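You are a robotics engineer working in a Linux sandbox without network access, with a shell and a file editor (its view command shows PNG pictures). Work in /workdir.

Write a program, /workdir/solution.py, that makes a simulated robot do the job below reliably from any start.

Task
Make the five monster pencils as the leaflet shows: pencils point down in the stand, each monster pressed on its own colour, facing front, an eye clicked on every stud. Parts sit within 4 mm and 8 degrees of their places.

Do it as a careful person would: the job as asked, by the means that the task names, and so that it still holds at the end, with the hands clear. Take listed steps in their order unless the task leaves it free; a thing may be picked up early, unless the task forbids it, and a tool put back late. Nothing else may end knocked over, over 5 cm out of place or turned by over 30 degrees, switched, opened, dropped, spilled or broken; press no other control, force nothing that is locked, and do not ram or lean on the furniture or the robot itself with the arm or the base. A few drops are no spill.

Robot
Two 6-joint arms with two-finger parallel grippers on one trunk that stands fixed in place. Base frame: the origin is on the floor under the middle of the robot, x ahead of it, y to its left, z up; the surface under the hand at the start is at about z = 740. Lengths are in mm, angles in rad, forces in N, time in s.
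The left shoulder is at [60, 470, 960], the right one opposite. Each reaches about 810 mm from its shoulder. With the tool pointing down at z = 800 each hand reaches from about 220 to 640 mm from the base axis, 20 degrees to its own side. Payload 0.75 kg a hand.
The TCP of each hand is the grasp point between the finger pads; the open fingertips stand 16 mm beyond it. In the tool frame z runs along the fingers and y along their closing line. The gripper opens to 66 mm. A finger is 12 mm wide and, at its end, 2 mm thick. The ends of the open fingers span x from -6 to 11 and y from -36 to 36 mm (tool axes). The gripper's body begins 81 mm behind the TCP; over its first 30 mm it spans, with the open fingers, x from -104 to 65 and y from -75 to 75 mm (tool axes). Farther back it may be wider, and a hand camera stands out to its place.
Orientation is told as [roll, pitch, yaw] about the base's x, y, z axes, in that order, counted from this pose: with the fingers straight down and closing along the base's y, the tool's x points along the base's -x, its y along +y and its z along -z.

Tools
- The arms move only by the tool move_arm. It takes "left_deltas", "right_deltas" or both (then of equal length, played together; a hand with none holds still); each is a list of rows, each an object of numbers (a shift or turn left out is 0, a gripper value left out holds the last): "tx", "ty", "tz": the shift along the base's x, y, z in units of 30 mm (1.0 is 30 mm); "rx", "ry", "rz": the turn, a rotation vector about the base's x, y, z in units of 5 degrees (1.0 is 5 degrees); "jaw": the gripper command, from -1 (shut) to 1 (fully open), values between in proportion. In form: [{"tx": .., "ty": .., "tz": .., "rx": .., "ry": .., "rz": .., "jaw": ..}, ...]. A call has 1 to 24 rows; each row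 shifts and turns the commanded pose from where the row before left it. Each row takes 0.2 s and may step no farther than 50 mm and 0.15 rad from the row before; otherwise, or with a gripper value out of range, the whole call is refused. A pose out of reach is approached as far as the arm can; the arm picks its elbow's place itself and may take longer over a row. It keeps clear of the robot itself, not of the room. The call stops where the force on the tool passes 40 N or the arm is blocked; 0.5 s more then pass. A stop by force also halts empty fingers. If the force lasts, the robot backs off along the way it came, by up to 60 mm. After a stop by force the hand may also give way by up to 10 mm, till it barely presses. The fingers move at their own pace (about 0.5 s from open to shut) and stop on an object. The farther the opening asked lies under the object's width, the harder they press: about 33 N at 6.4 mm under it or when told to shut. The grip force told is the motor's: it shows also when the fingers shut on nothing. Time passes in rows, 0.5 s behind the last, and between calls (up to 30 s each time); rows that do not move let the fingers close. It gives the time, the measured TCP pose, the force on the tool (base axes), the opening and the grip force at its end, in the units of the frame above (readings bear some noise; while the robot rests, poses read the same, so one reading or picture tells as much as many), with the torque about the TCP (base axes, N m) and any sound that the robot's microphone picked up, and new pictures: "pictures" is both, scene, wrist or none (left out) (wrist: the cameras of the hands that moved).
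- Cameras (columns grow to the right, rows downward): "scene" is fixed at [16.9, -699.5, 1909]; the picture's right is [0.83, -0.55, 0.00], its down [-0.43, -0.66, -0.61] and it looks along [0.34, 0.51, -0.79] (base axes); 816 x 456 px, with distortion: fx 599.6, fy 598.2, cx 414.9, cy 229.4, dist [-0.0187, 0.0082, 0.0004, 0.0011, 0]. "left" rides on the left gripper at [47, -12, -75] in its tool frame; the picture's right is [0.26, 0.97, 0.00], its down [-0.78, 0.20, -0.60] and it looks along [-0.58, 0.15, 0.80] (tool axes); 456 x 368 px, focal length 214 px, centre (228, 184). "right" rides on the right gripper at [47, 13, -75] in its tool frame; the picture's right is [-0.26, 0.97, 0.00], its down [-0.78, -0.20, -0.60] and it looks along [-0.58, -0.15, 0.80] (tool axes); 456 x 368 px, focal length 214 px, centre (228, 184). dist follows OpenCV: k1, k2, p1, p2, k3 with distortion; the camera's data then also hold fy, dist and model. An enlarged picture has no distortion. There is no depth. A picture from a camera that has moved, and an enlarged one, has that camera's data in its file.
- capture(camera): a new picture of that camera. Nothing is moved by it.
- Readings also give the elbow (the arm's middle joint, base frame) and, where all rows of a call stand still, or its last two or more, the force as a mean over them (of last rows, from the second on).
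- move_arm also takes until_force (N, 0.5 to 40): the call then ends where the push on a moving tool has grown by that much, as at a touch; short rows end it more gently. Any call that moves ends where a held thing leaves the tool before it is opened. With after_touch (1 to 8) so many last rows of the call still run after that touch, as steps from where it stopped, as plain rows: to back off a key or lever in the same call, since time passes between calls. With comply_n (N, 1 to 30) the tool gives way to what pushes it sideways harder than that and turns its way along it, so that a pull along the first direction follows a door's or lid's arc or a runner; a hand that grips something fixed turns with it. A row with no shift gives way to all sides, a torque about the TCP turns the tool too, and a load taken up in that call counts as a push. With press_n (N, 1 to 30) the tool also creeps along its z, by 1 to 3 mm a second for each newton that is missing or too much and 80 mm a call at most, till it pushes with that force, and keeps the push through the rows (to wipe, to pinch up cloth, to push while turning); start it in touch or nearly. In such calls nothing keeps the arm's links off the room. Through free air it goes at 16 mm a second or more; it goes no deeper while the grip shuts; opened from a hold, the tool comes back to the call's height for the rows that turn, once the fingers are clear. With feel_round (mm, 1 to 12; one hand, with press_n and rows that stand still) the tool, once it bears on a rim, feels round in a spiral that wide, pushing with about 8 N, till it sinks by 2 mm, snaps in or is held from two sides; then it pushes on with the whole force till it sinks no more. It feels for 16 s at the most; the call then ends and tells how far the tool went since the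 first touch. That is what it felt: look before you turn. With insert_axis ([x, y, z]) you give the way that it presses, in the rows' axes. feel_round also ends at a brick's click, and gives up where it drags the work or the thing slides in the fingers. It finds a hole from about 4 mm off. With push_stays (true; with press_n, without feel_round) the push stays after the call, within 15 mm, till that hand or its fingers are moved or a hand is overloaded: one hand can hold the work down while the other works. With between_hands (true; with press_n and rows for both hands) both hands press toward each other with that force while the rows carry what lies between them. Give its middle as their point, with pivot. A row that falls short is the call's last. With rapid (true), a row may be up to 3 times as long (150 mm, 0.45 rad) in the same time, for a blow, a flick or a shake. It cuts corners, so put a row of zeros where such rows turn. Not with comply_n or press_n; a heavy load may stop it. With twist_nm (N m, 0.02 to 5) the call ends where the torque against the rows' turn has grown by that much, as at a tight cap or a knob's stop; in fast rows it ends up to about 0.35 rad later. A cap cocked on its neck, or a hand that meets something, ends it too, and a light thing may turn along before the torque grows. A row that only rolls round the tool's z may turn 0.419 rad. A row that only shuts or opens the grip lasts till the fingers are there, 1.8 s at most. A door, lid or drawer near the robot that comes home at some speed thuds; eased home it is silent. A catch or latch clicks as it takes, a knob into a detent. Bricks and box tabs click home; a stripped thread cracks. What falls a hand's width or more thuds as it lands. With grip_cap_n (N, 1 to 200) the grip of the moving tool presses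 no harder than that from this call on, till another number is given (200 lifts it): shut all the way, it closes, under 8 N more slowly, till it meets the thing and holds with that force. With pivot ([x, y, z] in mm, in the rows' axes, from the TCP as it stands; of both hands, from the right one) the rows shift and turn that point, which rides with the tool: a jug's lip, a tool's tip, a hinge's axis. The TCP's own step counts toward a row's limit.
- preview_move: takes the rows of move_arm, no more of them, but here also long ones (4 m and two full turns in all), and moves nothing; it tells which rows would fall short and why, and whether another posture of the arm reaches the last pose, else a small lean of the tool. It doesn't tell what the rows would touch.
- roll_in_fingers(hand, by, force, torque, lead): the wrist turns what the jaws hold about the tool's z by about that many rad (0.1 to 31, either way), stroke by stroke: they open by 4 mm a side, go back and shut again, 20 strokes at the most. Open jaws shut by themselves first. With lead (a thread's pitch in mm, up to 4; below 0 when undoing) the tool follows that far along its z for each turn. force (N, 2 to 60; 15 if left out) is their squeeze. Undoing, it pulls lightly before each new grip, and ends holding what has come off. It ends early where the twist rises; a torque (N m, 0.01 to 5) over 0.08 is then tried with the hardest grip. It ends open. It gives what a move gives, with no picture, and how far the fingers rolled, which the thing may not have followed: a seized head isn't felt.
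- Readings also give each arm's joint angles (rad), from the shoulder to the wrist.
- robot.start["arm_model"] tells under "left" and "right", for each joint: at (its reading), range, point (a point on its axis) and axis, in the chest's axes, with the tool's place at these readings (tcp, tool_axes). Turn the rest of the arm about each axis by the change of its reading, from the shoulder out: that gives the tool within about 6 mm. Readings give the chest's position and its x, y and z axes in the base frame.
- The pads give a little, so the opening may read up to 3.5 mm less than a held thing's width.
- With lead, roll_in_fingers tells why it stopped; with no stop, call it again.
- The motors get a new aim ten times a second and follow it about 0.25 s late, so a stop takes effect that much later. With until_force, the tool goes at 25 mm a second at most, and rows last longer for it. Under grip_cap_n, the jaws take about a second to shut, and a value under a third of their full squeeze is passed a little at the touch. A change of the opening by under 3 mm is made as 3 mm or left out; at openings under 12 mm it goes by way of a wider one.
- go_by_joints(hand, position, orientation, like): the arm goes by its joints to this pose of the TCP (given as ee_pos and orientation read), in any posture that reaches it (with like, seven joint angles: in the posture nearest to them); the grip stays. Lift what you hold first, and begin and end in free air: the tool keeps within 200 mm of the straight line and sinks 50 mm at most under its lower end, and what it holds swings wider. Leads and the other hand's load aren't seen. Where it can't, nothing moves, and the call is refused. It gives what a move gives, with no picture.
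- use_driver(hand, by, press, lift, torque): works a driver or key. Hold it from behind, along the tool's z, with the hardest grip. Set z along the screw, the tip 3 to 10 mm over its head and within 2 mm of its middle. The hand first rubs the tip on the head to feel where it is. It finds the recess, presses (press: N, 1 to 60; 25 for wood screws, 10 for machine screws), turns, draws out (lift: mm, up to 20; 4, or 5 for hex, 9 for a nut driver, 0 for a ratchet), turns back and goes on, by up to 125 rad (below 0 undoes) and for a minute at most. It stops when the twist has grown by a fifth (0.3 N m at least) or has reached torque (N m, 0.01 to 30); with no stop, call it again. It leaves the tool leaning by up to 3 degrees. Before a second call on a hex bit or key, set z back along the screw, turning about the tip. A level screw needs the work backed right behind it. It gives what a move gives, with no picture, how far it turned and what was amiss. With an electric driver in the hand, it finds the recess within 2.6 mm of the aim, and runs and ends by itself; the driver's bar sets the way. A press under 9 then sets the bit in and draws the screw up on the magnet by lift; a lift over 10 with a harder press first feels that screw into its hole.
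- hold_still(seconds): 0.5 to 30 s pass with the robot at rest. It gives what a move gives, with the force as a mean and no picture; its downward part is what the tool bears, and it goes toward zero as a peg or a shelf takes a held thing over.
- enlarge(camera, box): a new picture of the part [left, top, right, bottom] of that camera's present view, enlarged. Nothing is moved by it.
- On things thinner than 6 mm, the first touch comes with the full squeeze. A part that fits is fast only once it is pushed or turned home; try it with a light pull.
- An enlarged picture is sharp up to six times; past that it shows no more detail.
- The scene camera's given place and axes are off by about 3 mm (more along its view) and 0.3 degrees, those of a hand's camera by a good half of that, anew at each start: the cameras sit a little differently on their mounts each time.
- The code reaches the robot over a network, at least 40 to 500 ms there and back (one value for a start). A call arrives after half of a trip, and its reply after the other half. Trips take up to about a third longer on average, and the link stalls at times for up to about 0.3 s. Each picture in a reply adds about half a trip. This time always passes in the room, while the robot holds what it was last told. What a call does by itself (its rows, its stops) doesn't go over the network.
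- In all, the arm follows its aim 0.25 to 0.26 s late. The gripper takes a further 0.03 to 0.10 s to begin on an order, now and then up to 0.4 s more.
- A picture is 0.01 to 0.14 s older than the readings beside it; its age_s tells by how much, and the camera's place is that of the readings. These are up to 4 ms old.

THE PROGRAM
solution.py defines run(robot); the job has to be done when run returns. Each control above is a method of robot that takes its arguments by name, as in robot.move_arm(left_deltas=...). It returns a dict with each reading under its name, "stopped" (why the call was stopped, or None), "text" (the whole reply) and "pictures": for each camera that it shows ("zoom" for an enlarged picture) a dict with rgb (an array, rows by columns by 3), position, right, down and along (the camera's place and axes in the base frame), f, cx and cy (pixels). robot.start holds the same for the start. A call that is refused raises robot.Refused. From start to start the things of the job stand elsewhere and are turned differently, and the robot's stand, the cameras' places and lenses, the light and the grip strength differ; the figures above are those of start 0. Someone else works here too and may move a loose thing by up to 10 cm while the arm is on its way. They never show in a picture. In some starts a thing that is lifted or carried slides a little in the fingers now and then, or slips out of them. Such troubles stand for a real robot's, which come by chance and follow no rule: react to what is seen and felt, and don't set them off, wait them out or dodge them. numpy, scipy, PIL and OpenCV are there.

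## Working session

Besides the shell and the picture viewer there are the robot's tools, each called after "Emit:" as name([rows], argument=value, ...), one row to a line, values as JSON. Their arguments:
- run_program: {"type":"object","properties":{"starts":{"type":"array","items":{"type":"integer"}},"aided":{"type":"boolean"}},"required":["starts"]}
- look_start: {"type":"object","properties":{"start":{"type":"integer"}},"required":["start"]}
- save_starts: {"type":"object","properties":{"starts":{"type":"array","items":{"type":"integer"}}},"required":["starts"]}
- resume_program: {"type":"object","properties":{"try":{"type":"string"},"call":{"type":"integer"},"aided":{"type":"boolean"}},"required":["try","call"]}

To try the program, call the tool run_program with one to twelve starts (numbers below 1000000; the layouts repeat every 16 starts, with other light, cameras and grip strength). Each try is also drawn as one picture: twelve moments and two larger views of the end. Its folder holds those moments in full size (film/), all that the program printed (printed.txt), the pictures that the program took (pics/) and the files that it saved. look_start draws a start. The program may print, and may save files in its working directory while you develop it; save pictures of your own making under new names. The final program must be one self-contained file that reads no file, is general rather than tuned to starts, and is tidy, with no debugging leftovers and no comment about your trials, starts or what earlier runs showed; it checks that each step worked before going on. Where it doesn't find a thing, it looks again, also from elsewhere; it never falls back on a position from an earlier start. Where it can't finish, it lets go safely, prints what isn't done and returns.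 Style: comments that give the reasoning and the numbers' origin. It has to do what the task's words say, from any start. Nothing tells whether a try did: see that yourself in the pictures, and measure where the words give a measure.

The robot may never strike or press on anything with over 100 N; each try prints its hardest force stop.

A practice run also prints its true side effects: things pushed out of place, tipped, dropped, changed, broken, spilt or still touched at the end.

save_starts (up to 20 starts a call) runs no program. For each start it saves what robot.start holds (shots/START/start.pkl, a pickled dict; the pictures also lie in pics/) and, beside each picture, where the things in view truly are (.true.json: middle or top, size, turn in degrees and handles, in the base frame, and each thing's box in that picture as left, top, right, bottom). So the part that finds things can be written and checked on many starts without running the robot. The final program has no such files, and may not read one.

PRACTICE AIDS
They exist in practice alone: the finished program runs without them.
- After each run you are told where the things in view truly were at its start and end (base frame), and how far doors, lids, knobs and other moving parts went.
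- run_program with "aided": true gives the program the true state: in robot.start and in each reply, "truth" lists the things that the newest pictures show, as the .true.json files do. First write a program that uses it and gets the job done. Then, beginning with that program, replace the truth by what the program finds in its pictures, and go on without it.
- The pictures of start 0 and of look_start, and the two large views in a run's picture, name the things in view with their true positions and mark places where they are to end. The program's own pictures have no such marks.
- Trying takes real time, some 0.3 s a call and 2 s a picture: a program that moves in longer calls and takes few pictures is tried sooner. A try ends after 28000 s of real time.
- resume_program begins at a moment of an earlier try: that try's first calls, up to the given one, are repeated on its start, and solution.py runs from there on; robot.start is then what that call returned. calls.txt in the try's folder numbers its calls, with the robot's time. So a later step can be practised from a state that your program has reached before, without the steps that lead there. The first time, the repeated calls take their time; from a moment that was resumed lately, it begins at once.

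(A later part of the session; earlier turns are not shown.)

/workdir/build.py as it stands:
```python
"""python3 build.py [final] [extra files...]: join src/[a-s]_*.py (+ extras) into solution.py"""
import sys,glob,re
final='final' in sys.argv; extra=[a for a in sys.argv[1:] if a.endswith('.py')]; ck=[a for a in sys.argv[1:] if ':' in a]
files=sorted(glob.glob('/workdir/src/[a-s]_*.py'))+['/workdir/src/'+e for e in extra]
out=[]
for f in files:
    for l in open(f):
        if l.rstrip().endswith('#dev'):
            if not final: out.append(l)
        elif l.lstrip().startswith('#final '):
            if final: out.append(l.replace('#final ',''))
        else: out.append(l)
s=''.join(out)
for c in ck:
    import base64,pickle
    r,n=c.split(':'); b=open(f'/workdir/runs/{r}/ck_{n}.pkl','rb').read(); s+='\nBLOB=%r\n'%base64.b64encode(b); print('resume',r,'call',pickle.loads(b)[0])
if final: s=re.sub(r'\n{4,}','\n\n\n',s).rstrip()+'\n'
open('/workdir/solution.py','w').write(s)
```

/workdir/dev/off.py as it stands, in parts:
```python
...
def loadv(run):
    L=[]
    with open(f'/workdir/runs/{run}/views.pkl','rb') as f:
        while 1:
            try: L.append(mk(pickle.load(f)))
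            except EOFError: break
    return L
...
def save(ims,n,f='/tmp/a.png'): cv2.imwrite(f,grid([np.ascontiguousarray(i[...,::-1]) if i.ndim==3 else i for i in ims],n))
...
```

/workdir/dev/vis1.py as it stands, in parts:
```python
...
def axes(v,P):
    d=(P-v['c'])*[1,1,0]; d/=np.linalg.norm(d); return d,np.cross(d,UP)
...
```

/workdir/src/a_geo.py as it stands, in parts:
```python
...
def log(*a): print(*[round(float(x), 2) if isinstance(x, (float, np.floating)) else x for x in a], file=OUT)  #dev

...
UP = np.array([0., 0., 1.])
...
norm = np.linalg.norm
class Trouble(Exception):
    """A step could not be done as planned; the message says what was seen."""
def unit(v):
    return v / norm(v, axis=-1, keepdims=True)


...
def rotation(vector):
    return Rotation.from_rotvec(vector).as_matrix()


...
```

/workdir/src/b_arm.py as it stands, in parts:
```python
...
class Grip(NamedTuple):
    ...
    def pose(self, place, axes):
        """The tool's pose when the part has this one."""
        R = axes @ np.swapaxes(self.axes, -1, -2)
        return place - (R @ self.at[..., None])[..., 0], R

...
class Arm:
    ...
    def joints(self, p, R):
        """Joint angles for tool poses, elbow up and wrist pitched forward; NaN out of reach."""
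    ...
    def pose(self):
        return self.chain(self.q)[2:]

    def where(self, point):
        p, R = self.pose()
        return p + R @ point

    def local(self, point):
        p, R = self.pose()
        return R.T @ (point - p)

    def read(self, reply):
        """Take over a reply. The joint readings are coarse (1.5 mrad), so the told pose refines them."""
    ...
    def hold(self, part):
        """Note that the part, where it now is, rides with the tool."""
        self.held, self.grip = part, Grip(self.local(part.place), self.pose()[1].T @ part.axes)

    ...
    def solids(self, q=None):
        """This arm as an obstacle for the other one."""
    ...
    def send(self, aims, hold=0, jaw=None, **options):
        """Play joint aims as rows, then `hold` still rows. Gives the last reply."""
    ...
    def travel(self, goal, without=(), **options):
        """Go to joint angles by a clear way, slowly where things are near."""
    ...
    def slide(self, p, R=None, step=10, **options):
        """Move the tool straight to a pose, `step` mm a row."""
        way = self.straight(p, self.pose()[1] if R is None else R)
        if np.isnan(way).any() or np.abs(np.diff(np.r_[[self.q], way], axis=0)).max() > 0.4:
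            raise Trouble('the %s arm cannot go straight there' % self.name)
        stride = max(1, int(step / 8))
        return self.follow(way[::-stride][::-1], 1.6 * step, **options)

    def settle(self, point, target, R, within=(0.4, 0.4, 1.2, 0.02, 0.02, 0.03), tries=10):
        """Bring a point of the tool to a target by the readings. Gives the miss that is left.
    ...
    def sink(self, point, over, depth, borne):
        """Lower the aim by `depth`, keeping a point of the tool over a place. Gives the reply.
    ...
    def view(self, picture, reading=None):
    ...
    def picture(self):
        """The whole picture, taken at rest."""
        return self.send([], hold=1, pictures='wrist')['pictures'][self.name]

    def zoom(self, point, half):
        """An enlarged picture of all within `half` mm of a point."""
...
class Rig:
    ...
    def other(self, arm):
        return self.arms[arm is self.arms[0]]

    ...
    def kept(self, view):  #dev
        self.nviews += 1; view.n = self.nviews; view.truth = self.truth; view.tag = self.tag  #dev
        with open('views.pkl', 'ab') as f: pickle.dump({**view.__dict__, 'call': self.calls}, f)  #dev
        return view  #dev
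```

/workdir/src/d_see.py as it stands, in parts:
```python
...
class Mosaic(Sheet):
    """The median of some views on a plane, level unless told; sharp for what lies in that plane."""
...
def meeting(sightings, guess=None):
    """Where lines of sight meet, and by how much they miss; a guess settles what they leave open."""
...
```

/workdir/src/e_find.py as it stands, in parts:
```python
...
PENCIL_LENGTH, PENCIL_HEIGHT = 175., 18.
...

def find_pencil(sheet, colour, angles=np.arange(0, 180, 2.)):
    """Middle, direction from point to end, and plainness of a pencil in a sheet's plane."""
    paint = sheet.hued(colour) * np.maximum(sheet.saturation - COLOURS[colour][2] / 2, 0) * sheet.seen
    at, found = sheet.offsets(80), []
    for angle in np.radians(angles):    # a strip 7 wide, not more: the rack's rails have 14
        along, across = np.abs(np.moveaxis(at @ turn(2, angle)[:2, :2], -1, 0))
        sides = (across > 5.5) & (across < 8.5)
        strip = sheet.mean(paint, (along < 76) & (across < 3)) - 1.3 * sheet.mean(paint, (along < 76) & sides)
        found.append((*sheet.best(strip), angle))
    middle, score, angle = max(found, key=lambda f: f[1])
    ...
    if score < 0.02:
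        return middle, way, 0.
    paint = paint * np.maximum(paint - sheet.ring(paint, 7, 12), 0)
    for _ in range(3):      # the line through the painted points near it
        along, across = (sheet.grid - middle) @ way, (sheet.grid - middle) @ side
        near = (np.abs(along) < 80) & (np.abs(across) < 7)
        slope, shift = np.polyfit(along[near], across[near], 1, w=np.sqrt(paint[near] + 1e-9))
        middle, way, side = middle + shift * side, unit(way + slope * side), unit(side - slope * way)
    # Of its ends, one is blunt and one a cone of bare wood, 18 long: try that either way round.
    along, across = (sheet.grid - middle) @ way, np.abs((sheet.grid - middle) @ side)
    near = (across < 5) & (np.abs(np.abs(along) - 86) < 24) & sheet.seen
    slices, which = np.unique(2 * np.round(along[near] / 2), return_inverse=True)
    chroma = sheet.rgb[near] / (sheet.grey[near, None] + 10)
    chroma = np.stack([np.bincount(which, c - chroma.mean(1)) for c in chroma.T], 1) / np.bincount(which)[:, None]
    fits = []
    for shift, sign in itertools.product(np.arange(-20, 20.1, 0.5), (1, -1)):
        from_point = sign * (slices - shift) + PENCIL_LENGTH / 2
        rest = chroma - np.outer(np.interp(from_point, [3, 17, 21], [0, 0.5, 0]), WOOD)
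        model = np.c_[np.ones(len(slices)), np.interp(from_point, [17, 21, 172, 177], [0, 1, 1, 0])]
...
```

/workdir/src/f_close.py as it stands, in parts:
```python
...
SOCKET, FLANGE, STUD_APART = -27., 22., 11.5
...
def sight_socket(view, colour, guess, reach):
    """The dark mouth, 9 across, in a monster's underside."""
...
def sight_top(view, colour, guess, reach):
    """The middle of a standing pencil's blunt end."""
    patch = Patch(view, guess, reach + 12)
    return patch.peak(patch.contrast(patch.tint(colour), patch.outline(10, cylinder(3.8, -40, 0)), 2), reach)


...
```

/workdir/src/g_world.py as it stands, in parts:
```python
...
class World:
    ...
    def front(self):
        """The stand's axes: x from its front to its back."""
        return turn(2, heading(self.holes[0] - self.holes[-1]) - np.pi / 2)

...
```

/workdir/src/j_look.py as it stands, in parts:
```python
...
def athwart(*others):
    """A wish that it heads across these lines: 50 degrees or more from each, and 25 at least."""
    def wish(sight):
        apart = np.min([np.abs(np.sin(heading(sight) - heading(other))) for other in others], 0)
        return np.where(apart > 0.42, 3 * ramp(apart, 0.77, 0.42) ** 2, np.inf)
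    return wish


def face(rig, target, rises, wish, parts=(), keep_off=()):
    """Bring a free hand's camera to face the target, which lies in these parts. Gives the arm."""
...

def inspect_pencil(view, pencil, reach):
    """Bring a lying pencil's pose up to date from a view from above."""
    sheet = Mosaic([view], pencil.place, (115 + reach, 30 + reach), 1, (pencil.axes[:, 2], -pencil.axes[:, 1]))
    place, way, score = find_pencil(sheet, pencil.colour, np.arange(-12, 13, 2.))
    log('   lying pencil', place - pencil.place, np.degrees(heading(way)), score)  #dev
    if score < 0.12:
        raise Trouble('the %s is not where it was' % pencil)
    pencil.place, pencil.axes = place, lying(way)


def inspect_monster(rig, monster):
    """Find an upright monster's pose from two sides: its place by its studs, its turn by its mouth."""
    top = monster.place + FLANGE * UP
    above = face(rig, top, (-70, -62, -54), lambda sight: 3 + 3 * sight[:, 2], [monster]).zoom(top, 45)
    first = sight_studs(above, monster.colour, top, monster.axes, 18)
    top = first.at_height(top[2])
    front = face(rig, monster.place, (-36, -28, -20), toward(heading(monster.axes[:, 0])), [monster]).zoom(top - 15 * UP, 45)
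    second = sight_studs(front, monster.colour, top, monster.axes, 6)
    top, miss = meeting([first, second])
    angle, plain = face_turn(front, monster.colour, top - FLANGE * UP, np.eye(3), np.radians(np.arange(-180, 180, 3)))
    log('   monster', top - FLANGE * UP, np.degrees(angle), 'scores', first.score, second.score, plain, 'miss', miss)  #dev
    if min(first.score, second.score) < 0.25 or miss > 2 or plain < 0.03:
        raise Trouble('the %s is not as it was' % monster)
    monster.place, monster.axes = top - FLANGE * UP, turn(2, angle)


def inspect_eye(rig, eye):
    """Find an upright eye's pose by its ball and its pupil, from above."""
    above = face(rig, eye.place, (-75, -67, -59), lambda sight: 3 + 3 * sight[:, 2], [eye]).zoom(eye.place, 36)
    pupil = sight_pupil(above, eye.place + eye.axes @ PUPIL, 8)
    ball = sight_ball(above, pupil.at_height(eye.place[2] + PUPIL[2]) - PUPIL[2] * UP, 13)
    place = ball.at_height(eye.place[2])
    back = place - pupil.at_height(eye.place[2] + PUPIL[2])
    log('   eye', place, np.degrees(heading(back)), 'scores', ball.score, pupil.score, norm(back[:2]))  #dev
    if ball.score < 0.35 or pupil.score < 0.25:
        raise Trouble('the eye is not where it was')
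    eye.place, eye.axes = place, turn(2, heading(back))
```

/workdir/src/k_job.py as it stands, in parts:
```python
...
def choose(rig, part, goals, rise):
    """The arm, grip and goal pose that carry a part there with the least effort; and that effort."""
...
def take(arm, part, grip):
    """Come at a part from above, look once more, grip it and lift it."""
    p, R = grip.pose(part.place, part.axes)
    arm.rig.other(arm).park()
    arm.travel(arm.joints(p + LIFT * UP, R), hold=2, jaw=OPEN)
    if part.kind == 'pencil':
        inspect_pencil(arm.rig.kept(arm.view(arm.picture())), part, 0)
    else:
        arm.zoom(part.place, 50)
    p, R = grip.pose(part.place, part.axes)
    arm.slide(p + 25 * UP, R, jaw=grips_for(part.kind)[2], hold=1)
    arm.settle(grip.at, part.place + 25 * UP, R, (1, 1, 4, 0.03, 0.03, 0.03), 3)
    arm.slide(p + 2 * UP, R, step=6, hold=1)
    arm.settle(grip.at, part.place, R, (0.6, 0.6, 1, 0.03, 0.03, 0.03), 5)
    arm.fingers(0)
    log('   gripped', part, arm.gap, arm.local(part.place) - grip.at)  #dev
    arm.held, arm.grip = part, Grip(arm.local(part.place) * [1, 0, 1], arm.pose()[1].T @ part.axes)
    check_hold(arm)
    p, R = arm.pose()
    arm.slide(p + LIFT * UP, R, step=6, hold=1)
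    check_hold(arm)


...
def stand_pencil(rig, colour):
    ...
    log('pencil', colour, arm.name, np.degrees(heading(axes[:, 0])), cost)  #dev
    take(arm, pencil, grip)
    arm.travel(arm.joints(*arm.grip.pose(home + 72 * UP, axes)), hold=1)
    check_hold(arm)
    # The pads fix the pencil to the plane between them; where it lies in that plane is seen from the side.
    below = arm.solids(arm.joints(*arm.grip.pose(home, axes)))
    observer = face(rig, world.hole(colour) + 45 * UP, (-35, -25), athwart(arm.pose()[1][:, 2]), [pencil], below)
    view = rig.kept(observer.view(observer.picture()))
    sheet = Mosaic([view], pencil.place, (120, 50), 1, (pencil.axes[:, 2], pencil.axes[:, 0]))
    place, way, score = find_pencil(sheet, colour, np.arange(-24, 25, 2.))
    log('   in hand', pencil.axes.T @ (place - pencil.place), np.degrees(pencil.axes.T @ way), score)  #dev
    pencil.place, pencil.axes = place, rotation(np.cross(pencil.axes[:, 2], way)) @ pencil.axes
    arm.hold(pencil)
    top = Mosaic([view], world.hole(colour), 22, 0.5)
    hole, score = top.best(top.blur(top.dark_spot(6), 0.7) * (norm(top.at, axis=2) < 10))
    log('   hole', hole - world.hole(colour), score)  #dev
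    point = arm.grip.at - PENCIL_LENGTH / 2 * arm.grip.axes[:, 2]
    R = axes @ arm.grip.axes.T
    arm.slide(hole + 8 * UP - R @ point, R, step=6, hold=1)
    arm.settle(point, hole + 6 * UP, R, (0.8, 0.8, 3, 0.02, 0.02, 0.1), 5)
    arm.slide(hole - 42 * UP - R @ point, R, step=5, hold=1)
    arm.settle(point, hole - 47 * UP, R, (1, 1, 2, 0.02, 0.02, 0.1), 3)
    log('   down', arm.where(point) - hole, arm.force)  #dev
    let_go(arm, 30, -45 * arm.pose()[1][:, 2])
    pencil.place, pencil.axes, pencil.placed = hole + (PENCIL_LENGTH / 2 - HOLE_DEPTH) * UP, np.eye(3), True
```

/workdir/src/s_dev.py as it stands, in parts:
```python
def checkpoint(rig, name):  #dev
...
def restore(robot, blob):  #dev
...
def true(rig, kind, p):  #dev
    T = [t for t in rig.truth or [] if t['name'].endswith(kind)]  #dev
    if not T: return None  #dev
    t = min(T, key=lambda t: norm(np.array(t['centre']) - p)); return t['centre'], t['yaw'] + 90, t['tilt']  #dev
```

Emit:
run_program(starts=[0,4,6,7], aided=true)

```text
start 0: the program crashed; ended at 939 s after 272 calls; force stops 0; side effects: none; picture: runs/023_start0/film.png
truly, at the start (base frame, mm): class pencil middle [507.0, 347.0, 767.0], turned -90.0 degrees; class pencil middle [507.0, 233.0, 767.0], turned -90.0 degrees; class pencil middle [507.0, 385.0, 767.0], turned -90.0 degrees; class pencil middle [507.0, 309.0, 767.0], turned -90.0 degrees; class pencil middle [507.0, 271.0, 767.0], turned -90.0 degrees; knitted monster middle [530.0, -242.0, 792.0], turned -81.0 degrees; snap-on eye middle [442.0, -101.0, 758.0], turned -98.0 degrees; knitted monster middle [615.0, -205.0, 792.0], turned -90.0 degrees; snap-on eye middle [432.0, -172.0, 758.0], turned -107.0 degrees; snap-on eye middle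 [432.0, -223.0, 758.0], turned -126.0 degrees; knitted monster middle [530.0, -317.0, 792.0], turned -93.0 degrees; snap-on eye middle [432.0, -276.0, 758.0], turned -97.0 degrees; snap-on eye middle [377.0, -145.0, 758.0], turned -126.0 degrees; knitted monster middle [615.0, -355.0, 792.0], turned -104.0 degrees; snap-on eye middle [377.0, -199.0, 758.0], turned -50.0 degrees; knitted monster middle [615.0, -280.0, 792.0], turned -85.0 degrees
truly, at the end (base frame, mm): class pencil middle [527.0, 153.0, 842.0], turned -90.0 degrees; class pencil middle [525.0, 89.0, 842.0], turned -60.0 degrees; class pencil middle [524.0, 23.0, 842.0], turned -63.0 degrees; class pencil middle [524.0, -43.0, 842.0], turned -120.0 degrees; class pencil middle [525.0, -109.0, 842.0], turned -120.0 degrees; knitted monster middle [530.0, -242.0, 792.0], turned -81.0 degrees; snap-on eye middle [442.0, -101.0, 758.0], turned -98.0 degrees; knitted monster middle [615.0, -205.0, 792.0], turned -90.0 degrees; snap-on eye middle [432.0, -171.0, 758.0], turned -107.0 degrees; knitted monster middle [530.0, -317.0, 792.0], turned -93.0 degrees; snap-on eye middle [432.0, -276.0, 758.0], turned -97.0 degrees; knitted monster middle [615.0, -355.0, 792.0], turned -104.0 degrees; snap-on eye middle [377.0, -199.0, 758.0], turned -50.0 degrees; knitted monster middle [615.0, -280.0, 792.0], turned -85.0 degrees; snap-on eye middle [392.0, -275.0, 758.0], turned -109.0 degrees; snap-on eye middle [377.0, -302.0, 758.0], turned -95.0 degrees
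Traceback (most recent call last):
  File "solution.py", line 1341, in run
    rig.tag = 'eye'; inspect_eye(rig, e); log(true(rig, 'eye', e.place))
                     ~~~~~~~~~~~^^^^^^^^
  File "solution.py", line 1214, in inspect_eye
    raise Trouble('the eye is not where it was')
<run_path>.Trouble: the eye is not where it was

start 4: the program ran to its end; ended at 901 s after 281 calls; force stops 0; side effects: none; picture: runs/023_start4/film.png
truly, at the start (base frame, mm): class pencil middle [407.0, 497.0, 767.0], turned -90.0 degrees; class pencil middle [407.0, 383.0, 767.0], turned -90.0 degrees; class pencil middle [407.0, 535.0, 767.0], turned -90.0 degrees; class pencil middle [407.0, 459.0, 767.0], turned -90.0 degrees; class pencil middle [407.0, 421.0, 767.0], turned -90.0 degrees; knitted monster middle [430.0, -92.0, 792.0], turned -81.0 degrees; snap-on eye middle [332.0, 30.0, 758.0], turned -65.0 degrees; knitted monster middle [515.0, -55.0, 792.0], turned -90.0 degrees; snap-on eye middle [332.0, -22.0, 758.0], turned -107.0 degrees; snap-on eye middle [336.0, -62.0, 758.0], turned -25.0 degrees; knitted monster middle [430.0, -167.0, 792.0], turned -93.0 degrees; snap-on eye middle [348.0, -141.0, 758.0], turned 70.0 degrees; snap-on eye middle [277.0, 5.0, 758.0], turned -126.0 degrees; knitted monster middle [515.0, -205.0, 792.0], turned -104.0 degrees; snap-on eye middle [277.0, -49.0, 758.0], turned -50.0 degrees; knitted monster middle [515.0, -130.0, 792.0], turned -85.0 degrees
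truly, at the end (base frame, mm): class pencil middle [424.0, 301.0, 842.0], turned -73.0 degrees; class pencil middle [425.0, 235.0, 842.0], turned -93.0 degrees; class pencil middle [417.0, 172.0, 842.0], turned -93.0 degrees; class pencil middle [414.0, 107.0, 842.0], turned -64.0 degrees; class pencil middle [415.0, 40.0, 842.0], turned -91.0 degrees; knitted monster middle [430.0, -92.0, 792.0], turned -81.0 degrees; snap-on eye middle [332.0, 30.0, 758.0], turned -65.0 degrees; knitted monster middle [515.0, -55.0, 792.0], turned -90.0 degrees; snap-on eye middle [332.0, -21.0, 758.0], turned -107.0 degrees; snap-on eye middle [335.0, -62.0, 758.0], turned -25.0 degrees; knitted monster middle [430.0, -167.0, 792.0], turned -93.0 degrees; snap-on eye middle [348.0, -141.0, 758.0], turned 70.0 degrees; snap-on eye middle [277.0, 5.0, 758.0], turned -126.0 degrees; knitted monster middle [515.0, -205.0, 792.0], turned -104.0 degrees; snap-on eye middle [277.0, -49.0, 758.0], turned -50.0 degrees; knitted monster middle [515.0, -130.0, 792.0], turned -85.0 degrees

start 6: the program crashed; ended at 548 s after 185 calls; force stops 0; side effects: none; picture: runs/023_start6/film.png
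truly, at the start (base frame, mm): class pencil middle [457.0, 447.0, 767.0], turned -90.0 degrees; class pencil middle [457.0, 333.0, 767.0], turned -90.0 degrees; class pencil middle [457.0, 485.0, 767.0], turned -90.0 degrees; class pencil middle [457.0, 409.0, 767.0], turned -90.0 degrees; class pencil middle [457.0, 371.0, 767.0], turned -90.0 degrees; knitted monster middle [480.0, -142.0, 792.0], turned -81.0 degrees; snap-on eye middle [382.0, -20.0, 758.0], turned -65.0 degrees; knitted monster middle [565.0, -105.0, 792.0], turned -90.0 degrees; snap-on eye middle [371.0, -70.0, 758.0], turned 173.0 degrees; snap-on eye middle [382.0, -123.0, 758.0], turned -126.0 degrees; knitted monster middle [480.0, -217.0, 792.0], turned -93.0 degrees; snap-on eye middle [382.0, -176.0, 758.0], turned -97.0 degrees; snap-on eye middle [327.0, -45.0, 758.0], turned -126.0 degrees; knitted monster middle [565.0, -255.0, 792.0], turned -104.0 degrees; snap-on eye middle [327.0, -99.0, 758.0], turned -50.0 degrees; knitted monster middle [565.0, -180.0, 792.0], turned -85.0 degrees
truly, at the end (base frame, mm): class pencil middle [474.0, 256.0, 842.0], turned -80.0 degrees; class pencil middle [473.0, 187.0, 842.0], turned -90.0 degrees; class pencil middle [472.0, 124.0, 842.0], turned -90.0 degrees; class pencil middle [457.0, 409.0, 767.0], turned -90.0 degrees; class pencil middle [457.0, 371.0, 767.0], turned -90.0 degrees; knitted monster middle [480.0, -142.0, 792.0], turned -81.0 degrees; snap-on eye middle [382.0, -20.0, 758.0], turned -65.0 degrees; knitted monster middle [565.0, -105.0, 792.0], turned -90.0 degrees; snap-on eye middle [371.0, -70.0, 758.0], turned 173.0 degrees; snap-on eye middle [382.0, -123.0, 758.0], turned -126.0 degrees; knitted monster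 middle [480.0, -217.0, 792.0], turned -93.0 degrees; snap-on eye middle [382.0, -176.0, 758.0], turned -97.0 degrees; snap-on eye middle [327.0, -45.0, 758.0], turned -126.0 degrees; knitted monster middle [565.0, -255.0, 792.0], turned -104.0 degrees; snap-on eye middle [327.0, -99.0, 758.0], turned -50.0 degrees; knitted monster middle [565.0, -180.0, 792.0], turned -85.0 degrees
Traceback (most recent call last):
  File "solution.py", line 1336, in run
    rig.tag = colour; stand_pencil(rig, colour)
                      ~~~~~~~~~~~~^^^^^^^^^^^^^
  File "solution.py", line 1280, in stand_pencil
    take(arm, pencil, grip)
    ~~~~^^^^^^^^^^^^^^^^^^^
  File "solution.py", line 1254, in take
    arm.slide(p + 2 * UP, R, step=6, hold=1)
    ~~~~~~~~~^^^^^^^^^^^^^^^^^^^^^^^^^^^^^^^
  File "solution.py", line 366, in slide
    raise Trouble('the %s arm cannot go straight there' % self.name)
<run_path>.Trouble: the left arm cannot go straight there

start 7: the program crashed; ended at 799 s after 264 calls; force stops 0; side effects: none; picture: runs/023_start7/film.png
truly, at the start (base frame, mm): class pencil middle [407.0, 347.0, 767.0], turned -90.0 degrees; class pencil middle [407.0, 233.0, 767.0], turned -90.0 degrees; class pencil middle [407.0, 385.0, 767.0], turned -90.0 degrees; class pencil middle [407.0, 309.0, 767.0], turned -90.0 degrees; class pencil middle [407.0, 271.0, 767.0], turned -90.0 degrees; knitted monster middle [430.0, -242.0, 792.0], turned -81.0 degrees; snap-on eye middle [332.0, -108.0, 758.0], turned 106.0 degrees; knitted monster middle [515.0, -205.0, 792.0], turned -90.0 degrees; snap-on eye middle [332.0, -172.0, 758.0], turned -107.0 degrees; snap-on eye middle [332.0, -223.0, 758.0], turned -126.0 degrees; knitted monster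 middle [430.0, -317.0, 792.0], turned -93.0 degrees; snap-on eye middle [336.0, -296.0, 758.0], turned -109.0 degrees; snap-on eye middle [277.0, -145.0, 758.0], turned -126.0 degrees; knitted monster middle [515.0, -355.0, 792.0], turned -104.0 degrees; snap-on eye middle [277.0, -199.0, 758.0], turned -50.0 degrees; knitted monster middle [515.0, -280.0, 792.0], turned -85.0 degrees
truly, at the end (base frame, mm): class pencil middle [425.0, 151.0, 842.0], turned -90.0 degrees; class pencil middle [426.0, -44.0, 842.0], turned -121.0 degrees; class pencil middle [427.0, -111.0, 842.0], turned -110.0 degrees; knitted monster middle [430.0, -242.0, 792.0], turned -81.0 degrees; snap-on eye middle [332.0, -108.0, 758.0], turned 106.0 degrees; knitted monster middle [515.0, -205.0, 792.0], turned -90.0 degrees; snap-on eye middle [332.0, -172.0, 758.0], turned -107.0 degrees; snap-on eye middle [332.0, -223.0, 758.0], turned -126.0 degrees; knitted monster middle [430.0, -317.0, 792.0], turned -93.0 degrees; snap-on eye middle [336.0, -296.0, 758.0], turned -109.0 degrees; snap-on eye middle [277.0, -145.0, 758.0], turned -126.0 degrees; knitted monster middle [515.0, -355.0, 792.0], turned -104.0 degrees; snap-on eye middle [277.0, -199.0, 758.0], turned -50.0 degrees; knitted monster middle [515.0, -280.0, 792.0], turned -85.0 degrees; snap-on eye middle [277.0, -250.0, 758.0], turned -111.0 degrees; snap-on eye middle [277.0, -302.0, 758.0], turned -95.0 degrees
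Traceback (most recent call last):
  File "solution.py", line 1341, in run
    rig.tag = 'eye'; inspect_eye(rig, e); log(true(rig, 'eye', e.place))
                     ~~~~~~~~~~~^^^^^^^^
  File "solution.py", line 1214, in inspect_eye
    raise Trouble('the eye is not where it was')
<run_path>.Trouble: the eye is not where it was
```

```bash
cd /workdir; grep -v travel runs/023_start4/o.txt | cut -c1-200 | head -90; tail -12 runs/023_start6/o.txt; tail -3 runs/023_start0/o.txt;  grep -a level runs/023_start[07]/o.txt | cut -c 300-; tail -3 runs/023_start7/o.txt
```

```text
calibrated 2672 0.7 0.19 [ 13  79  70  20  40  25  95   4  18   4  31  28  26  35  90  78  57 152 142  91  98  74  31  29  60  34  80  85  23  75  59 129]
  left [-15.4  -3.2  -3.1  31.1  10.1  18.5] [ 46.6 -13.8 -73.4] [-0.4  0.1 -0. ] doubt [0.6 1.  0.7 0.2 0.3 2.1] [0.3 0.4 0.4]
  right [  3.5  -4.5   2.9   0.4 -18.3 -31.8] [ 47.6  11.3 -74.3] [ 0.  -1.2 -0.2] doubt [0.4 0.9 1.  0.4 0.5 2.1] [0.5 0.6 0.6]
   pencil green 0.29 6.36
   pencil purple 0.29 6.12
   pencil orange 0.35 2.44
   pencil blue 0.37 5.88
   pencil red 0.42 3.75
  stand [426. 173. 807.] 0.6
   pencil green 0.31 11.51
   pencil purple 0.32 7.66
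   pencil orange 0.36 1.96
   pencil blue 0.37 9.27
   pencil red 0.46 3.66
level 751.0 [('green pencil', [408.0, 499.0, 769.0]), ('purple pencil', [409.0, 385.0, 769.0]), ('orange pencil', [408.0, 536.0, 769.0]), ('blue pencil', [408.0, 461.0, 769.0]), ('red pencil', [409.0,
CHECKPOINT survey 81
pencil green left 20.0 1.3
   pencil green 0.34 1.29
   lying pencil [-0.  0.  0.] 0.57 0.34
   settle left 0 [0.5 0.9 0.9] [ 0.2  0.  -0.4]
   settle left 2 [ 0.2 -0.4  0.4] [-0.6 -0.2  0.4]
   gripped green pencil 6.8 [-0.6 -0.3 -0.9]
  face right [426. 305. 852.] 2.61
   pencil green 0.31 1.59
   in hand [-0.3 -0.  -2. ] [-0.1 -0.  57.3] 0.31
   hole [-0.5  0.5  0. ] 0.5
   settle left 2 [-0.1 -0.5  1.4] [ 0.2 -0.1  0.2]
   settle left 1 [-0.5  0.4  0.5] [0.  0.2 0. ]
   down [  0.5  -0.4 -47.5] [-2.1  1.6  4.7]
pencil purple left 0.0 1.5
   pencil purple 0.34 2.37
   lying pencil [-1.   0.1  0. ] 0.77 0.34
   settle left 1 [0.8 0.6 2. ] [ 0.1  0.2 -0.2]
   settle left 2 [ 0.5 -0.2  0.1] [-0.3 -0.8  0.2]
   gripped purple pencil 6.8 [-0.1 -0.1 -0.4]
  face right [426. 239. 852.] 2.26
   pencil purple 0.28 1.2
   in hand [-0.8  0.  32. ] [-0.5 -0.  57.3] 0.28
   hole [0.5 0.5 0. ] 0.44
   settle left 1 [-0.4  0.7 -0.9] [ 0.1 -0.2  0. ]
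   settle left 3 [-0.2  1.1  0. ] [ 0.2  0.2 -0.4]
   down [  0.2  -1.1 -47. ] [-0.2  1.3 16.3]
pencil orange left 0.0 0.91
   pencil orange 0.3 1.19
   lying pencil [ 1.  -0.6  0. ] 1.56 0.3
   settle left 0 [0.1 0.2 0.9] [-0.2 -0.1  0.2]
   settle left 3 [-0.2  0.2  0.2] [ 0.1 -0.3 -0.1]
   gripped orange pencil 6.8 [ 0.6 -0.5  1.5]
  face right [426. 173. 852.] 2.18
   pencil orange 0.4 1.25
   in hand [-1.6  0.  -5. ] [-0.2  0.  57.3] 0.4
   hole [0.5 0.  0. ] 0.49
   settle left 0 [ 0.6 -0.8 -1.2] [ 0.2 -0.5 -0.2]
   settle left 1 [-0.9  0.9 -0.2] [ 0.1 -0.1  0.2]
   down [  0.9  -0.9 -46.8] [-2.8  5.1  3.5]
pencil blue left 0.0 0.81
   pencil blue 0.4 1.15
   lying pencil [-1.  -0.1  0. ] 0.67 0.4
   settle left 1 [ 0.4 -0.2  2. ] [ 0.3 -0.1 -0.4]
   settle left 4 [ 0.2 -0.3  0.3] [-0.2 -0.1  0.3]
   gripped blue pencil 6.8 [ 0.3  0.6 -0.4]
  face right [426. 107. 852.] 2.21
   pencil blue 0.28 1.27
   in hand [-1.3 -0.  32. ] [-0.5  0.  57.3] 0.28
   hole [1. 0. 0.] 0.46
   settle left 1 [-0.2  0.5  0.5] [-0.  -0.5  0. ]
   settle left 3 [ 4.8 -0.4  7.5] [ 0.1 -0.9 -0.9]
   down [ -4.8   0.4 -54.5] [11.  -5.  17.5]
pencil red left 0.0 0.76
   pencil red 0.48 1.25
   lying pencil [ 1.  -0.1  0. ] 0.89 0.48
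   settle left 2 [ 0.6 -0.5  3.1] [ 0.5  0.2 -0.2]
   settle left 5 [ 0.3 -0.   0.6] [-0.7 -0.7  0. ]
   gripped red pencil 6.8 [ 0.8  0.1 -0.4]
  face right [426.  41. 852.] 2.19
   pencil red 0.46 1.4
   in hand [-1.3 -0.  -3. ] [-0.4 -0.  57.3] 0.46
   hole [-9.5 -0.5  0. ] 0.44
   settle left 1 [ 0.4  0.2 -0.4] [ 0.2  0.1 -0.4]
   settle left 2 [ 0.5 -0.8  1.4] [-0.3 -0.2  0.4]
   down [ -0.5   0.8 -48.4] [-3.3  2.3  3.4]
CHECKPOINT pencils 227
  face right [431. -91. 816.] 0.5
  face right [431. -91. 794.] 0.52
   monster [433.5 -89.7 793.7] 11.24 scores 0.85 0.56 0.09 miss 0.06
  face right [515. -58. 816.] 0.55
  face right [515. -58. 794.] 0.35
   monster [518.1 -52.1 793.6] -0.15 scores 0.68 0.48 0.41 miss 0.03
  face right [ 431. -166.  816.] 0.43
  face right [ 431. -166.  794.] 0.32
   pencil orange 0.46 1.55
   in hand [ 0.4 -0.  -2. ] [ 0.1  0.  57.3] 0.46
   hole [0.5 1.  0. ] 0.59
   settle left 0 [-0.3 -0.2 -2.2] [-0.1 -0.   0.1]
   settle left 3 [-0.8  1.3  0.3] [ 0.4  0.4 -0.5]
   down [  0.8  -1.3 -47.3] [-2.4 -0.2  3.1]
pencil blue left 0.0 0.77
  travel right [ 308.1 -406.6 1049.2] 0 room 100.06
  travel left [467.1 410.8 823.7] 2 room 34.62
   pencil blue 0.35 1.03
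   lying pencil [19.5 -0.   0. ] -179.09 0.35
   settle left 0 [-0.1  0.4 -2.1] [-0.6 -1.2 -0.2]
  face right [ 375.2 -246.   755.7] 0.21
  travel right [ 364.1 -246.5  801.7] 1 room 23.23
   eye [ 362.9 -237.3  755.7] 109.66 scores 0.12 0.0 9.27
, [608.0, -196.0, 789.0]), ('orange monster', [518.0, -313.0, 789.0]), ('blue monster', [608.0, -349.0, 789.0]), ('red monster', [608.0, -274.0, 789.0]), ('white eye', [375.0, -301.0, 756.0]), ('white eye', [439.0, -98.0, 756.0]), ('white eye', [431.0, -217.0, 756.0]), ('white eye', [430.0, -168.0, 756.0]), ('white eye', [375.0, -246.0, 756.0]), ('white eye', [430.0, -274.0, 756.0]), ('white eye', [376.0, -139.0, 756.0])]
, [509.0, -199.0, 790.0]), ('orange monster', [428.0, -310.0, 790.0]), ('blue monster', [512.0, -349.0, 790.0]), ('red monster', [506.0, -274.0, 790.0]), ('white eye', [334.0, -168.0, 757.0]), ('white eye', [280.0, -139.0, 757.0]), ('white eye', [339.0, -292.0, 757.0]), ('white eye', [350.0, -104.0, 757.0]), ('white eye', [281.0, -203.0, 757.0]), ('white eye', [336.0, -217.0, 757.0]), ('white eye', [279.0, -301.0, 757.0]), ('white eye', [279.0, -246.0, 757.0])]
  face right [ 350.2 -104.   756.7] 0.26
  travel right [ 336.  -108.6  802.7] 2 room 17.04
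   eye [ 331.3 -106.6  756.7] -163.04 scores 0.25 0.54 9.66
```

```bash
cd /workdir; cat > /tmp/t.py <<'E'
exec(open('/workdir/dev/off.py').read())
A=loadv('023_start4'); B=loadv('023_start7'); C=loadv('023_start0'); D=loadv('023_start6')
save([v.rgb[::-1,::-1] for v in A[2:4]+A[6:8]+[B[-1],C[-1],D[-1],C[1]]],4)
E
python3 /tmp/t.py; grep -a "in hand\|lying\|down\|hole" runs/023_start[07]/o.txt | cut -c 14-
```

```text
t0/o.txt:   lying pencil [-2.  -0.9  0. ] 0.6 0.29
t0/o.txt:   in hand [-2.7 -0.  -1. ] [-0.2  0.  57.3] 0.29
t0/o.txt:   hole [-1.5  1.5  0. ] 0.36
t0/o.txt:   down [  0.1  -0.9 -47. ] [-4.5  2.2  4.3]
t0/o.txt:   lying pencil [-2.  -0.7  0. ] 0.86 0.3
t0/o.txt:   in hand [-1.9 -0.  32. ] [ 0.1  0.  57.3] 0.28
t0/o.txt:   hole [-1.  2.  0.] 0.4
t0/o.txt:   down [ -0.7  -2.7 -46.5] [ 0.9 -0.6 17.8]
t0/o.txt:   lying pencil [ 2.  -0.3  0. ] 0.56 0.32
t0/o.txt:   in hand [-2.4  0.  -5. ] [-0.3  0.  57.3] 0.37
t0/o.txt:   hole [0.  0.5 0. ] 0.43
t0/o.txt:   down [ -2.   -0.  -49.3] [-5.6  5.6  4.8]
t0/o.txt:   lying pencil [-3.  -0.8  0. ] 0.81 0.34
t0/o.txt:   in hand [-2.9  0.   2.5] [ 0.   0.  57.3] 0.27
t0/o.txt:   hole [-0.5  1.   0. ] 0.41
t0/o.txt:   down [ -1.1  -1.7 -47.1] [-7.   5.6  5.6]
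t0/o.txt:   lying pencil [ 1.  -0.2  0. ] 0.63 0.43
t0/o.txt:   in hand [-5.6  0.  -4.5] [ 0.1  0.  57.3] 0.41
t0/o.txt:   hole [0.5 0.5 0. ] 0.42
t0/o.txt:   down [ -1.4  -1.4 -47. ] [-4.9  1.3  3.3]
t7/o.txt:   lying pencil [-0.5 -0.2  0. ] 0.38 0.31
t7/o.txt:   in hand [-0.8 -0.  -2. ] [ 0.  -0.  57.3] 0.31
t7/o.txt:   hole [ 0.  -0.5  0. ] 0.39
t7/o.txt:   down [  0.    0.5 -47.6] [-1.7  5.6  2.9]
t7/o.txt:   lying pencil [-1.  -0.4  0. ] 0.69 0.32
t7/o.txt:   in hand [-0.9 -0.   1. ] [ 0.1  0.  57.3] 0.32
t7/o.txt:   hole [0.5 0.  0. ] 0.41
t7/o.txt:   down [ -0.6   0.7 -47. ] [-3.4  5.4  3.1]
t7/o.txt:   lying pencil [ 1.  -0.1  0. ] 0.47 0.37
t7/o.txt:   in hand [-0.9 -0.  -4. ] [ 0.2 -0.  57.3] 0.41
t7/o.txt:   hole [0.5 0.  0. ] 0.49
t7/o.txt:   down [  0.1  -0.8 -45.5] [-2.4  4.8  3.3]
t7/o.txt:   lying pencil [-1.  -0.1  0. ] 0.59 0.37
t7/o.txt:   in hand [-0.7 -0.  31. ] [-0.   0.  57.3] 0.31
t7/o.txt:   hole [1. 1. 0.] 0.46
t7/o.txt:   down [  0.   -0.7 -47.6] [ 5.5 -3.8 15.8]
t7/o.txt:   lying pencil [ 1.  -0.4  0. ] 0.56 0.46
t7/o.txt:   in hand [-0.7  0.  16. ] [  0.1   0.  -57.3] 0.49
t7/o.txt:   hole [2.5 0.5 0. ] 0.42
t7/o.txt:   down [  0.9  -0.8 -45.8] [ 1.  -4.4 15.6]
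```

View /tmp/a.png

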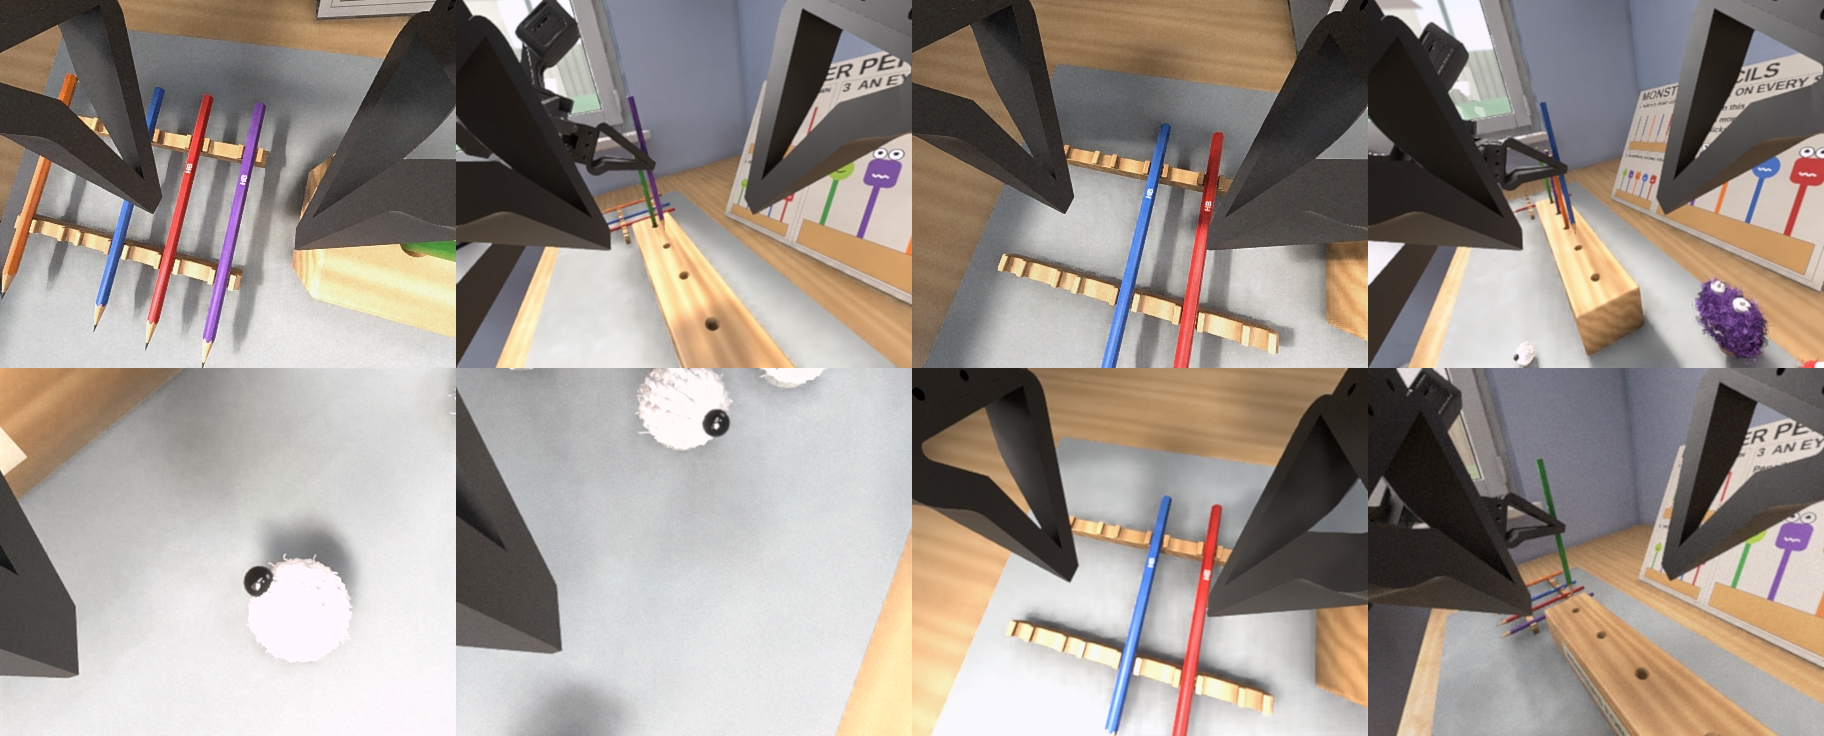

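```bash
cd /workdir; python3 - <<'E'
s=open('src/e_find.py').read()
s=s.replace('''def find_pencil(sheet, colour, angles=np.arange(0, 180, 2.)):
    """Middle, direction from point to end, and plainness of a pencil in a sheet's plane."""''','''def find_line(sheet, colour, angles):
    """Rough middle, direction and plainness of a pencil in a sheet's plane, at one of these degrees."""''')
s=s.replace('''    # Of its ends, one is blunt and one a cone of bare wood, 18 long: try that either way round.
    along, across = (sheet.grid - middle) @ way, np.abs((sheet.grid - middle) @ side)
''','''    return middle, way, score


def find_pencil(sheet, colour):
    """Middle, direction from point to end, and plainness of a lying pencil."""
    middle, way, score = find_line(sheet, colour, np.arange(0, 180, 2.))
    if not score:
        return middle, way, score
    # Of its ends, one is blunt and one a cone of bare wood, 18 long: try that either way round.
    along, across = (sheet.grid - middle) @ way, np.abs((sheet.grid - middle) @ np.cross(UP, way))
''')
open('src/e_find.py','w').write(s)
s=open('src/j_look.py').read()
a=s.index('def inspect_pencil'); b=s.index('def inspect_monster')
s=s[:a]+'''def inspect_pencil(view, pencil, across):
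    """Bring a pencil's line up to date, in the plane that it spans with `across`."""
    sheet = Mosaic([view], pencil.place, (115, 45), 1, (pencil.axes[:, 2], across))
    middle, way, score = find_line(sheet, pencil.colour, np.arange(-24, 25, 2.))
    along = (middle - pencil.place) @ way
    log('   pencil line', pencil.axes.T @ (middle - pencil.place), np.degrees(way @ across), score)  #dev
    if score < 0.12:
        raise Trouble('the %s is not where it was' % pencil)
    pencil.place, pencil.axes = middle - along * way, rotation(np.cross(pencil.axes[:, 2], way)) @ pencil.axes


'''+s[b:]
s=s.replace("ball.score < 0.35","ball.score < 0.18")
open('src/j_look.py','w').write(s)
s=open('src/k_job.py').read()
s=s.replace("inspect_pencil(arm.rig.kept(arm.view(arm.picture())), part, 0)","inspect_pencil(arm.rig.kept(arm.view(arm.picture())), part, part.axes[:, 1])")
a=s.index("    sheet = Mosaic([view], pencil.place"); b=s.index("    arm.hold(pencil)")
s=s[:a]+"    inspect_pencil(view, pencil, pencil.axes[:, 0])\n"+s[b:]
s=s.replace("""    arm.slide(hole - 42 * UP - R @ point, R, step=5, hold=1)
    arm.settle(point, hole - 47 * UP, R, (1, 1, 2, 0.02, 0.02, 0.1), 3)
""","""    arm.slide(hole - 40 * UP - R @ point, R, step=5, hold=1)
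""")
open('src/k_job.py','w').write(s)
E
cat > src/t_2.py <<'E'
def pair(rig, arm, monster, top, first=None):
    socket = monster.place + SOCKET * monster.axes[:, 2]; tops, sockets = [], []
    below = arm.solids(arm.joints(arm.pose()[0] - 45 * UP, arm.pose()[1]))
    for k in range(2):
        wish = athwart(tops[0].point - tops[0].camera) if k else (lambda s: 0.)
        o = face(rig, (top + socket) / 2, (22, 30, 38), lambda s: wish(s) + 2 - 3 * s[:, 2], [monster, rig.world.pencils[monster.colour]], below)
        v = o.zoom((top + socket) / 2, 32); socket = monster.place + SOCKET * monster.axes[:, 2]
        tops.append(sight_top(v, monster.colour, top, 10)); sockets.append(sight_socket(v, monster.colour, socket, 8))
        log('   view', unit(top - v.place), norm(top - v.place), tops[-1].score, sockets[-1].score)
    (T, e1), (S, e2) = meeting(tops), meeting(sockets)
    log('   top', T, e1, 'socket', S, S - socket, e2)
    return T, S
def run(robot):
    rig = restore(robot, BLOB); w = rig.world; colour = 'red'; rig.tag = colour
    monster, pencil = w.monsters[colour], w.pencils[colour]
    inspect_monster(rig, monster)
    top = pencil.place + PENCIL_LENGTH / 2 * UP
    arm, grip, (_, axes), cost = choose(rig, monster, [(top + 2 * UP, w.front(), 0)], 45); log(arm.name, cost, grip.axes.T)
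    take(arm, monster, grip)
    arm.travel(arm.joints(*arm.grip.pose(top + 42 * UP, axes)), hold=1); R = axes @ arm.grip.axes.T
    point = arm.grip.at + SOCKET * arm.grip.axes[:, 2]
    arm.settle(point, top + 14 * UP, R, (1, 1, 2, .02, .02, .03), 4)
    top, S = pair(rig, arm, monster, top); point = arm.local(S)
    arm.settle(point, top + 6 * UP, R)
    top, S = pair(rig, arm, monster, top); point = arm.local(S)
    rig.memo = dict(top=top, point=point, R=R); checkpoint(rig, 'over')
    arm.settle(point, top + 4 * UP, R); arm.send([], hold=3); F0 = arm.force; o = rig.other(arm)
    for k in range(40):
        r = arm.sink(point, top, 2.5, arm.force[2] - F0[2] > 5)
        log(k, arm.where(point) - top, arm.force - F0, true(rig, 'monster', top), true(rig, 'pencil', top - 87 * UP))
        if k % 4 == 3: o.zoom(top + 8 * UP, 45)
        if arm.force[2] - F0[2] > 28 or 'click' in r['text']: break
    o.zoom(top + 8 * UP, 45)
E
python3 build.py t_2.py 023_start0:pencils
```

```text
resume 023_start0 call 224
```

Emit:
resume_program(try="023_start0", call=224, aided=true)

```text
start 0: the program crashed; ended at 859 s after 31 calls; force stops 0; side effects: mp monster red is still touched; picture: runs/024_start0/film.png
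truly, at the start (base frame, mm): class pencil middle [507.0, 347.0, 767.0], turned -90.0 degrees; class pencil middle [507.0, 233.0, 767.0], turned -90.0 degrees; class pencil middle [507.0, 385.0, 767.0], turned -90.0 degrees; class pencil middle [507.0, 309.0, 767.0], turned -90.0 degrees; class pencil middle [507.0, 271.0, 767.0], turned -90.0 degrees; knitted monster middle [530.0, -242.0, 792.0], turned -81.0 degrees; snap-on eye middle [442.0, -101.0, 758.0], turned -98.0 degrees; knitted monster middle [615.0, -205.0, 792.0], turned -90.0 degrees; snap-on eye middle [432.0, -172.0, 758.0], turned -107.0 degrees; snap-on eye middle [432.0, -223.0, 758.0], turned -126.0 degrees; knitted monster middle [530.0, -317.0, 792.0], turned -93.0 degrees; snap-on eye middle [432.0, -276.0, 758.0], turned -97.0 degrees; snap-on eye middle [377.0, -145.0, 758.0], turned -126.0 degrees; knitted monster middle [615.0, -355.0, 792.0], turned -104.0 degrees; snap-on eye middle [377.0, -199.0, 758.0], turned -50.0 degrees; knitted monster middle [615.0, -280.0, 792.0], turned -85.0 degrees
truly, at the end (base frame, mm): class pencil middle [526.0, 153.0, 842.0], turned -90.0 degrees; class pencil middle [524.0, 89.0, 842.0], turned -60.0 degrees; class pencil middle [524.0, 23.0, 842.0], turned -62.0 degrees; class pencil middle [524.0, -43.0, 842.0], turned -120.0 degrees; class pencil middle [525.0, -109.0, 842.0], turned -120.0 degrees; knitted monster middle [529.0, -242.0, 792.0], turned -81.0 degrees; snap-on eye middle [441.0, -101.0, 758.0], turned -98.0 degrees; knitted monster middle [614.0, -205.0, 792.0], turned -90.0 degrees; snap-on eye middle [431.0, -171.0, 758.0], turned -107.0 degrees; knitted monster middle [529.0, -317.0, 792.0], turned -94.0 degrees;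 snap-on eye middle [431.0, -276.0, 758.0], turned -97.0 degrees; snap-on eye middle [376.0, -145.0, 758.0], turned -126.0 degrees; knitted monster middle [614.0, -355.0, 792.0], turned -104.0 degrees; knitted monster middle [528.0, -110.0, 968.0], turned -88.0 degrees; snap-on eye middle [376.0, -302.0, 758.0], turned -95.0 degrees; monster pencil stand middle [526.0, 19.0, 777.0], turned -90.0 degrees
Traceback (most recent call last):
  File "solution.py", line 1360, in run
    top, S = pair(rig, arm, monster, top); point = arm.local(S)
             ~~~~^^^^^^^^^^^^^^^^^^^^^^^^
  File "solution.py", line 1343, in pair
    o = face(rig, (top + socket) / 2, (22, 30, 38), lambda s: wish(s) + 2 - 3 * s[:, 2], [monster, rig.world.pencils[monster.colour]], below)
  File "solution.py", line 1179, in face
    raise Trouble('no hand can get a look at %s' % target.round())
<run_path>.Trouble: no hand can get a look at [ 523. -108.  934.]
```

```bash
cd /workdir; sed -n '222,226p' runs/023_start0/calls.txt | cut -c1-150; cat runs/024_start0/o.txt | cut -c1-200
```

```text
222 749.3 s move_arm
223 751.4 s move_arm
224 756.5 s move_arm
225 763.0 s move_arm
226 768.8 s move_arm
  face right [ 608. -274.  811.] 0.59
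  travel left [ 308.1  406.6 1049.2] 1 room 25.41
  travel right [ 611.4 -277.   858.1] 0 room 20.41
  face right [ 608. -274.  789.] 0.7
  travel right [ 589.2 -266.3  849.2] 1 room 17.11
   monster [ 611.  -277.   791.3] 3.6 scores 0.55 0.46 0.35 miss 0.03
right 1.04 [[-0.1 -1.   0. ]
 [-0.9  0.1  0.5]
 [-0.5  0.  -0.9]]
  travel right [ 611.  -277.6  847.8] 2 room 24.53
   settle right 0 [-0.5 -0.9 -1.5] [-0.2  0.1  0.1]
   settle right 5 [0.3 0.1 0.6] [-0.9 -0.   0.2]
   gripped red monster 31.4 [-0.9  0.3 -0.2]
  travel right [ 522.3 -109.9  974.9] 1 room 17.71
   settle right 1 [-0.5  0.5 -0.2] [ 0.  -0.9 -1.5]
  face left [ 522.8 -108.7  934.1] 3.82
  travel left [432.5  72.1 884.7] 0 room 41.08
   view [ 0.3 -0.9  0.3] 286.93 0.89 0.27
  face left [ 522.9 -108.1  933.8] inf
```

```bash
cd /workdir; sed -i "s/colour = 'red'/colour = 'orange'/" src/t_2.py; python3 build.py t_2.py 023_start0:pencils
```

```text
resume 023_start0 call 224
```

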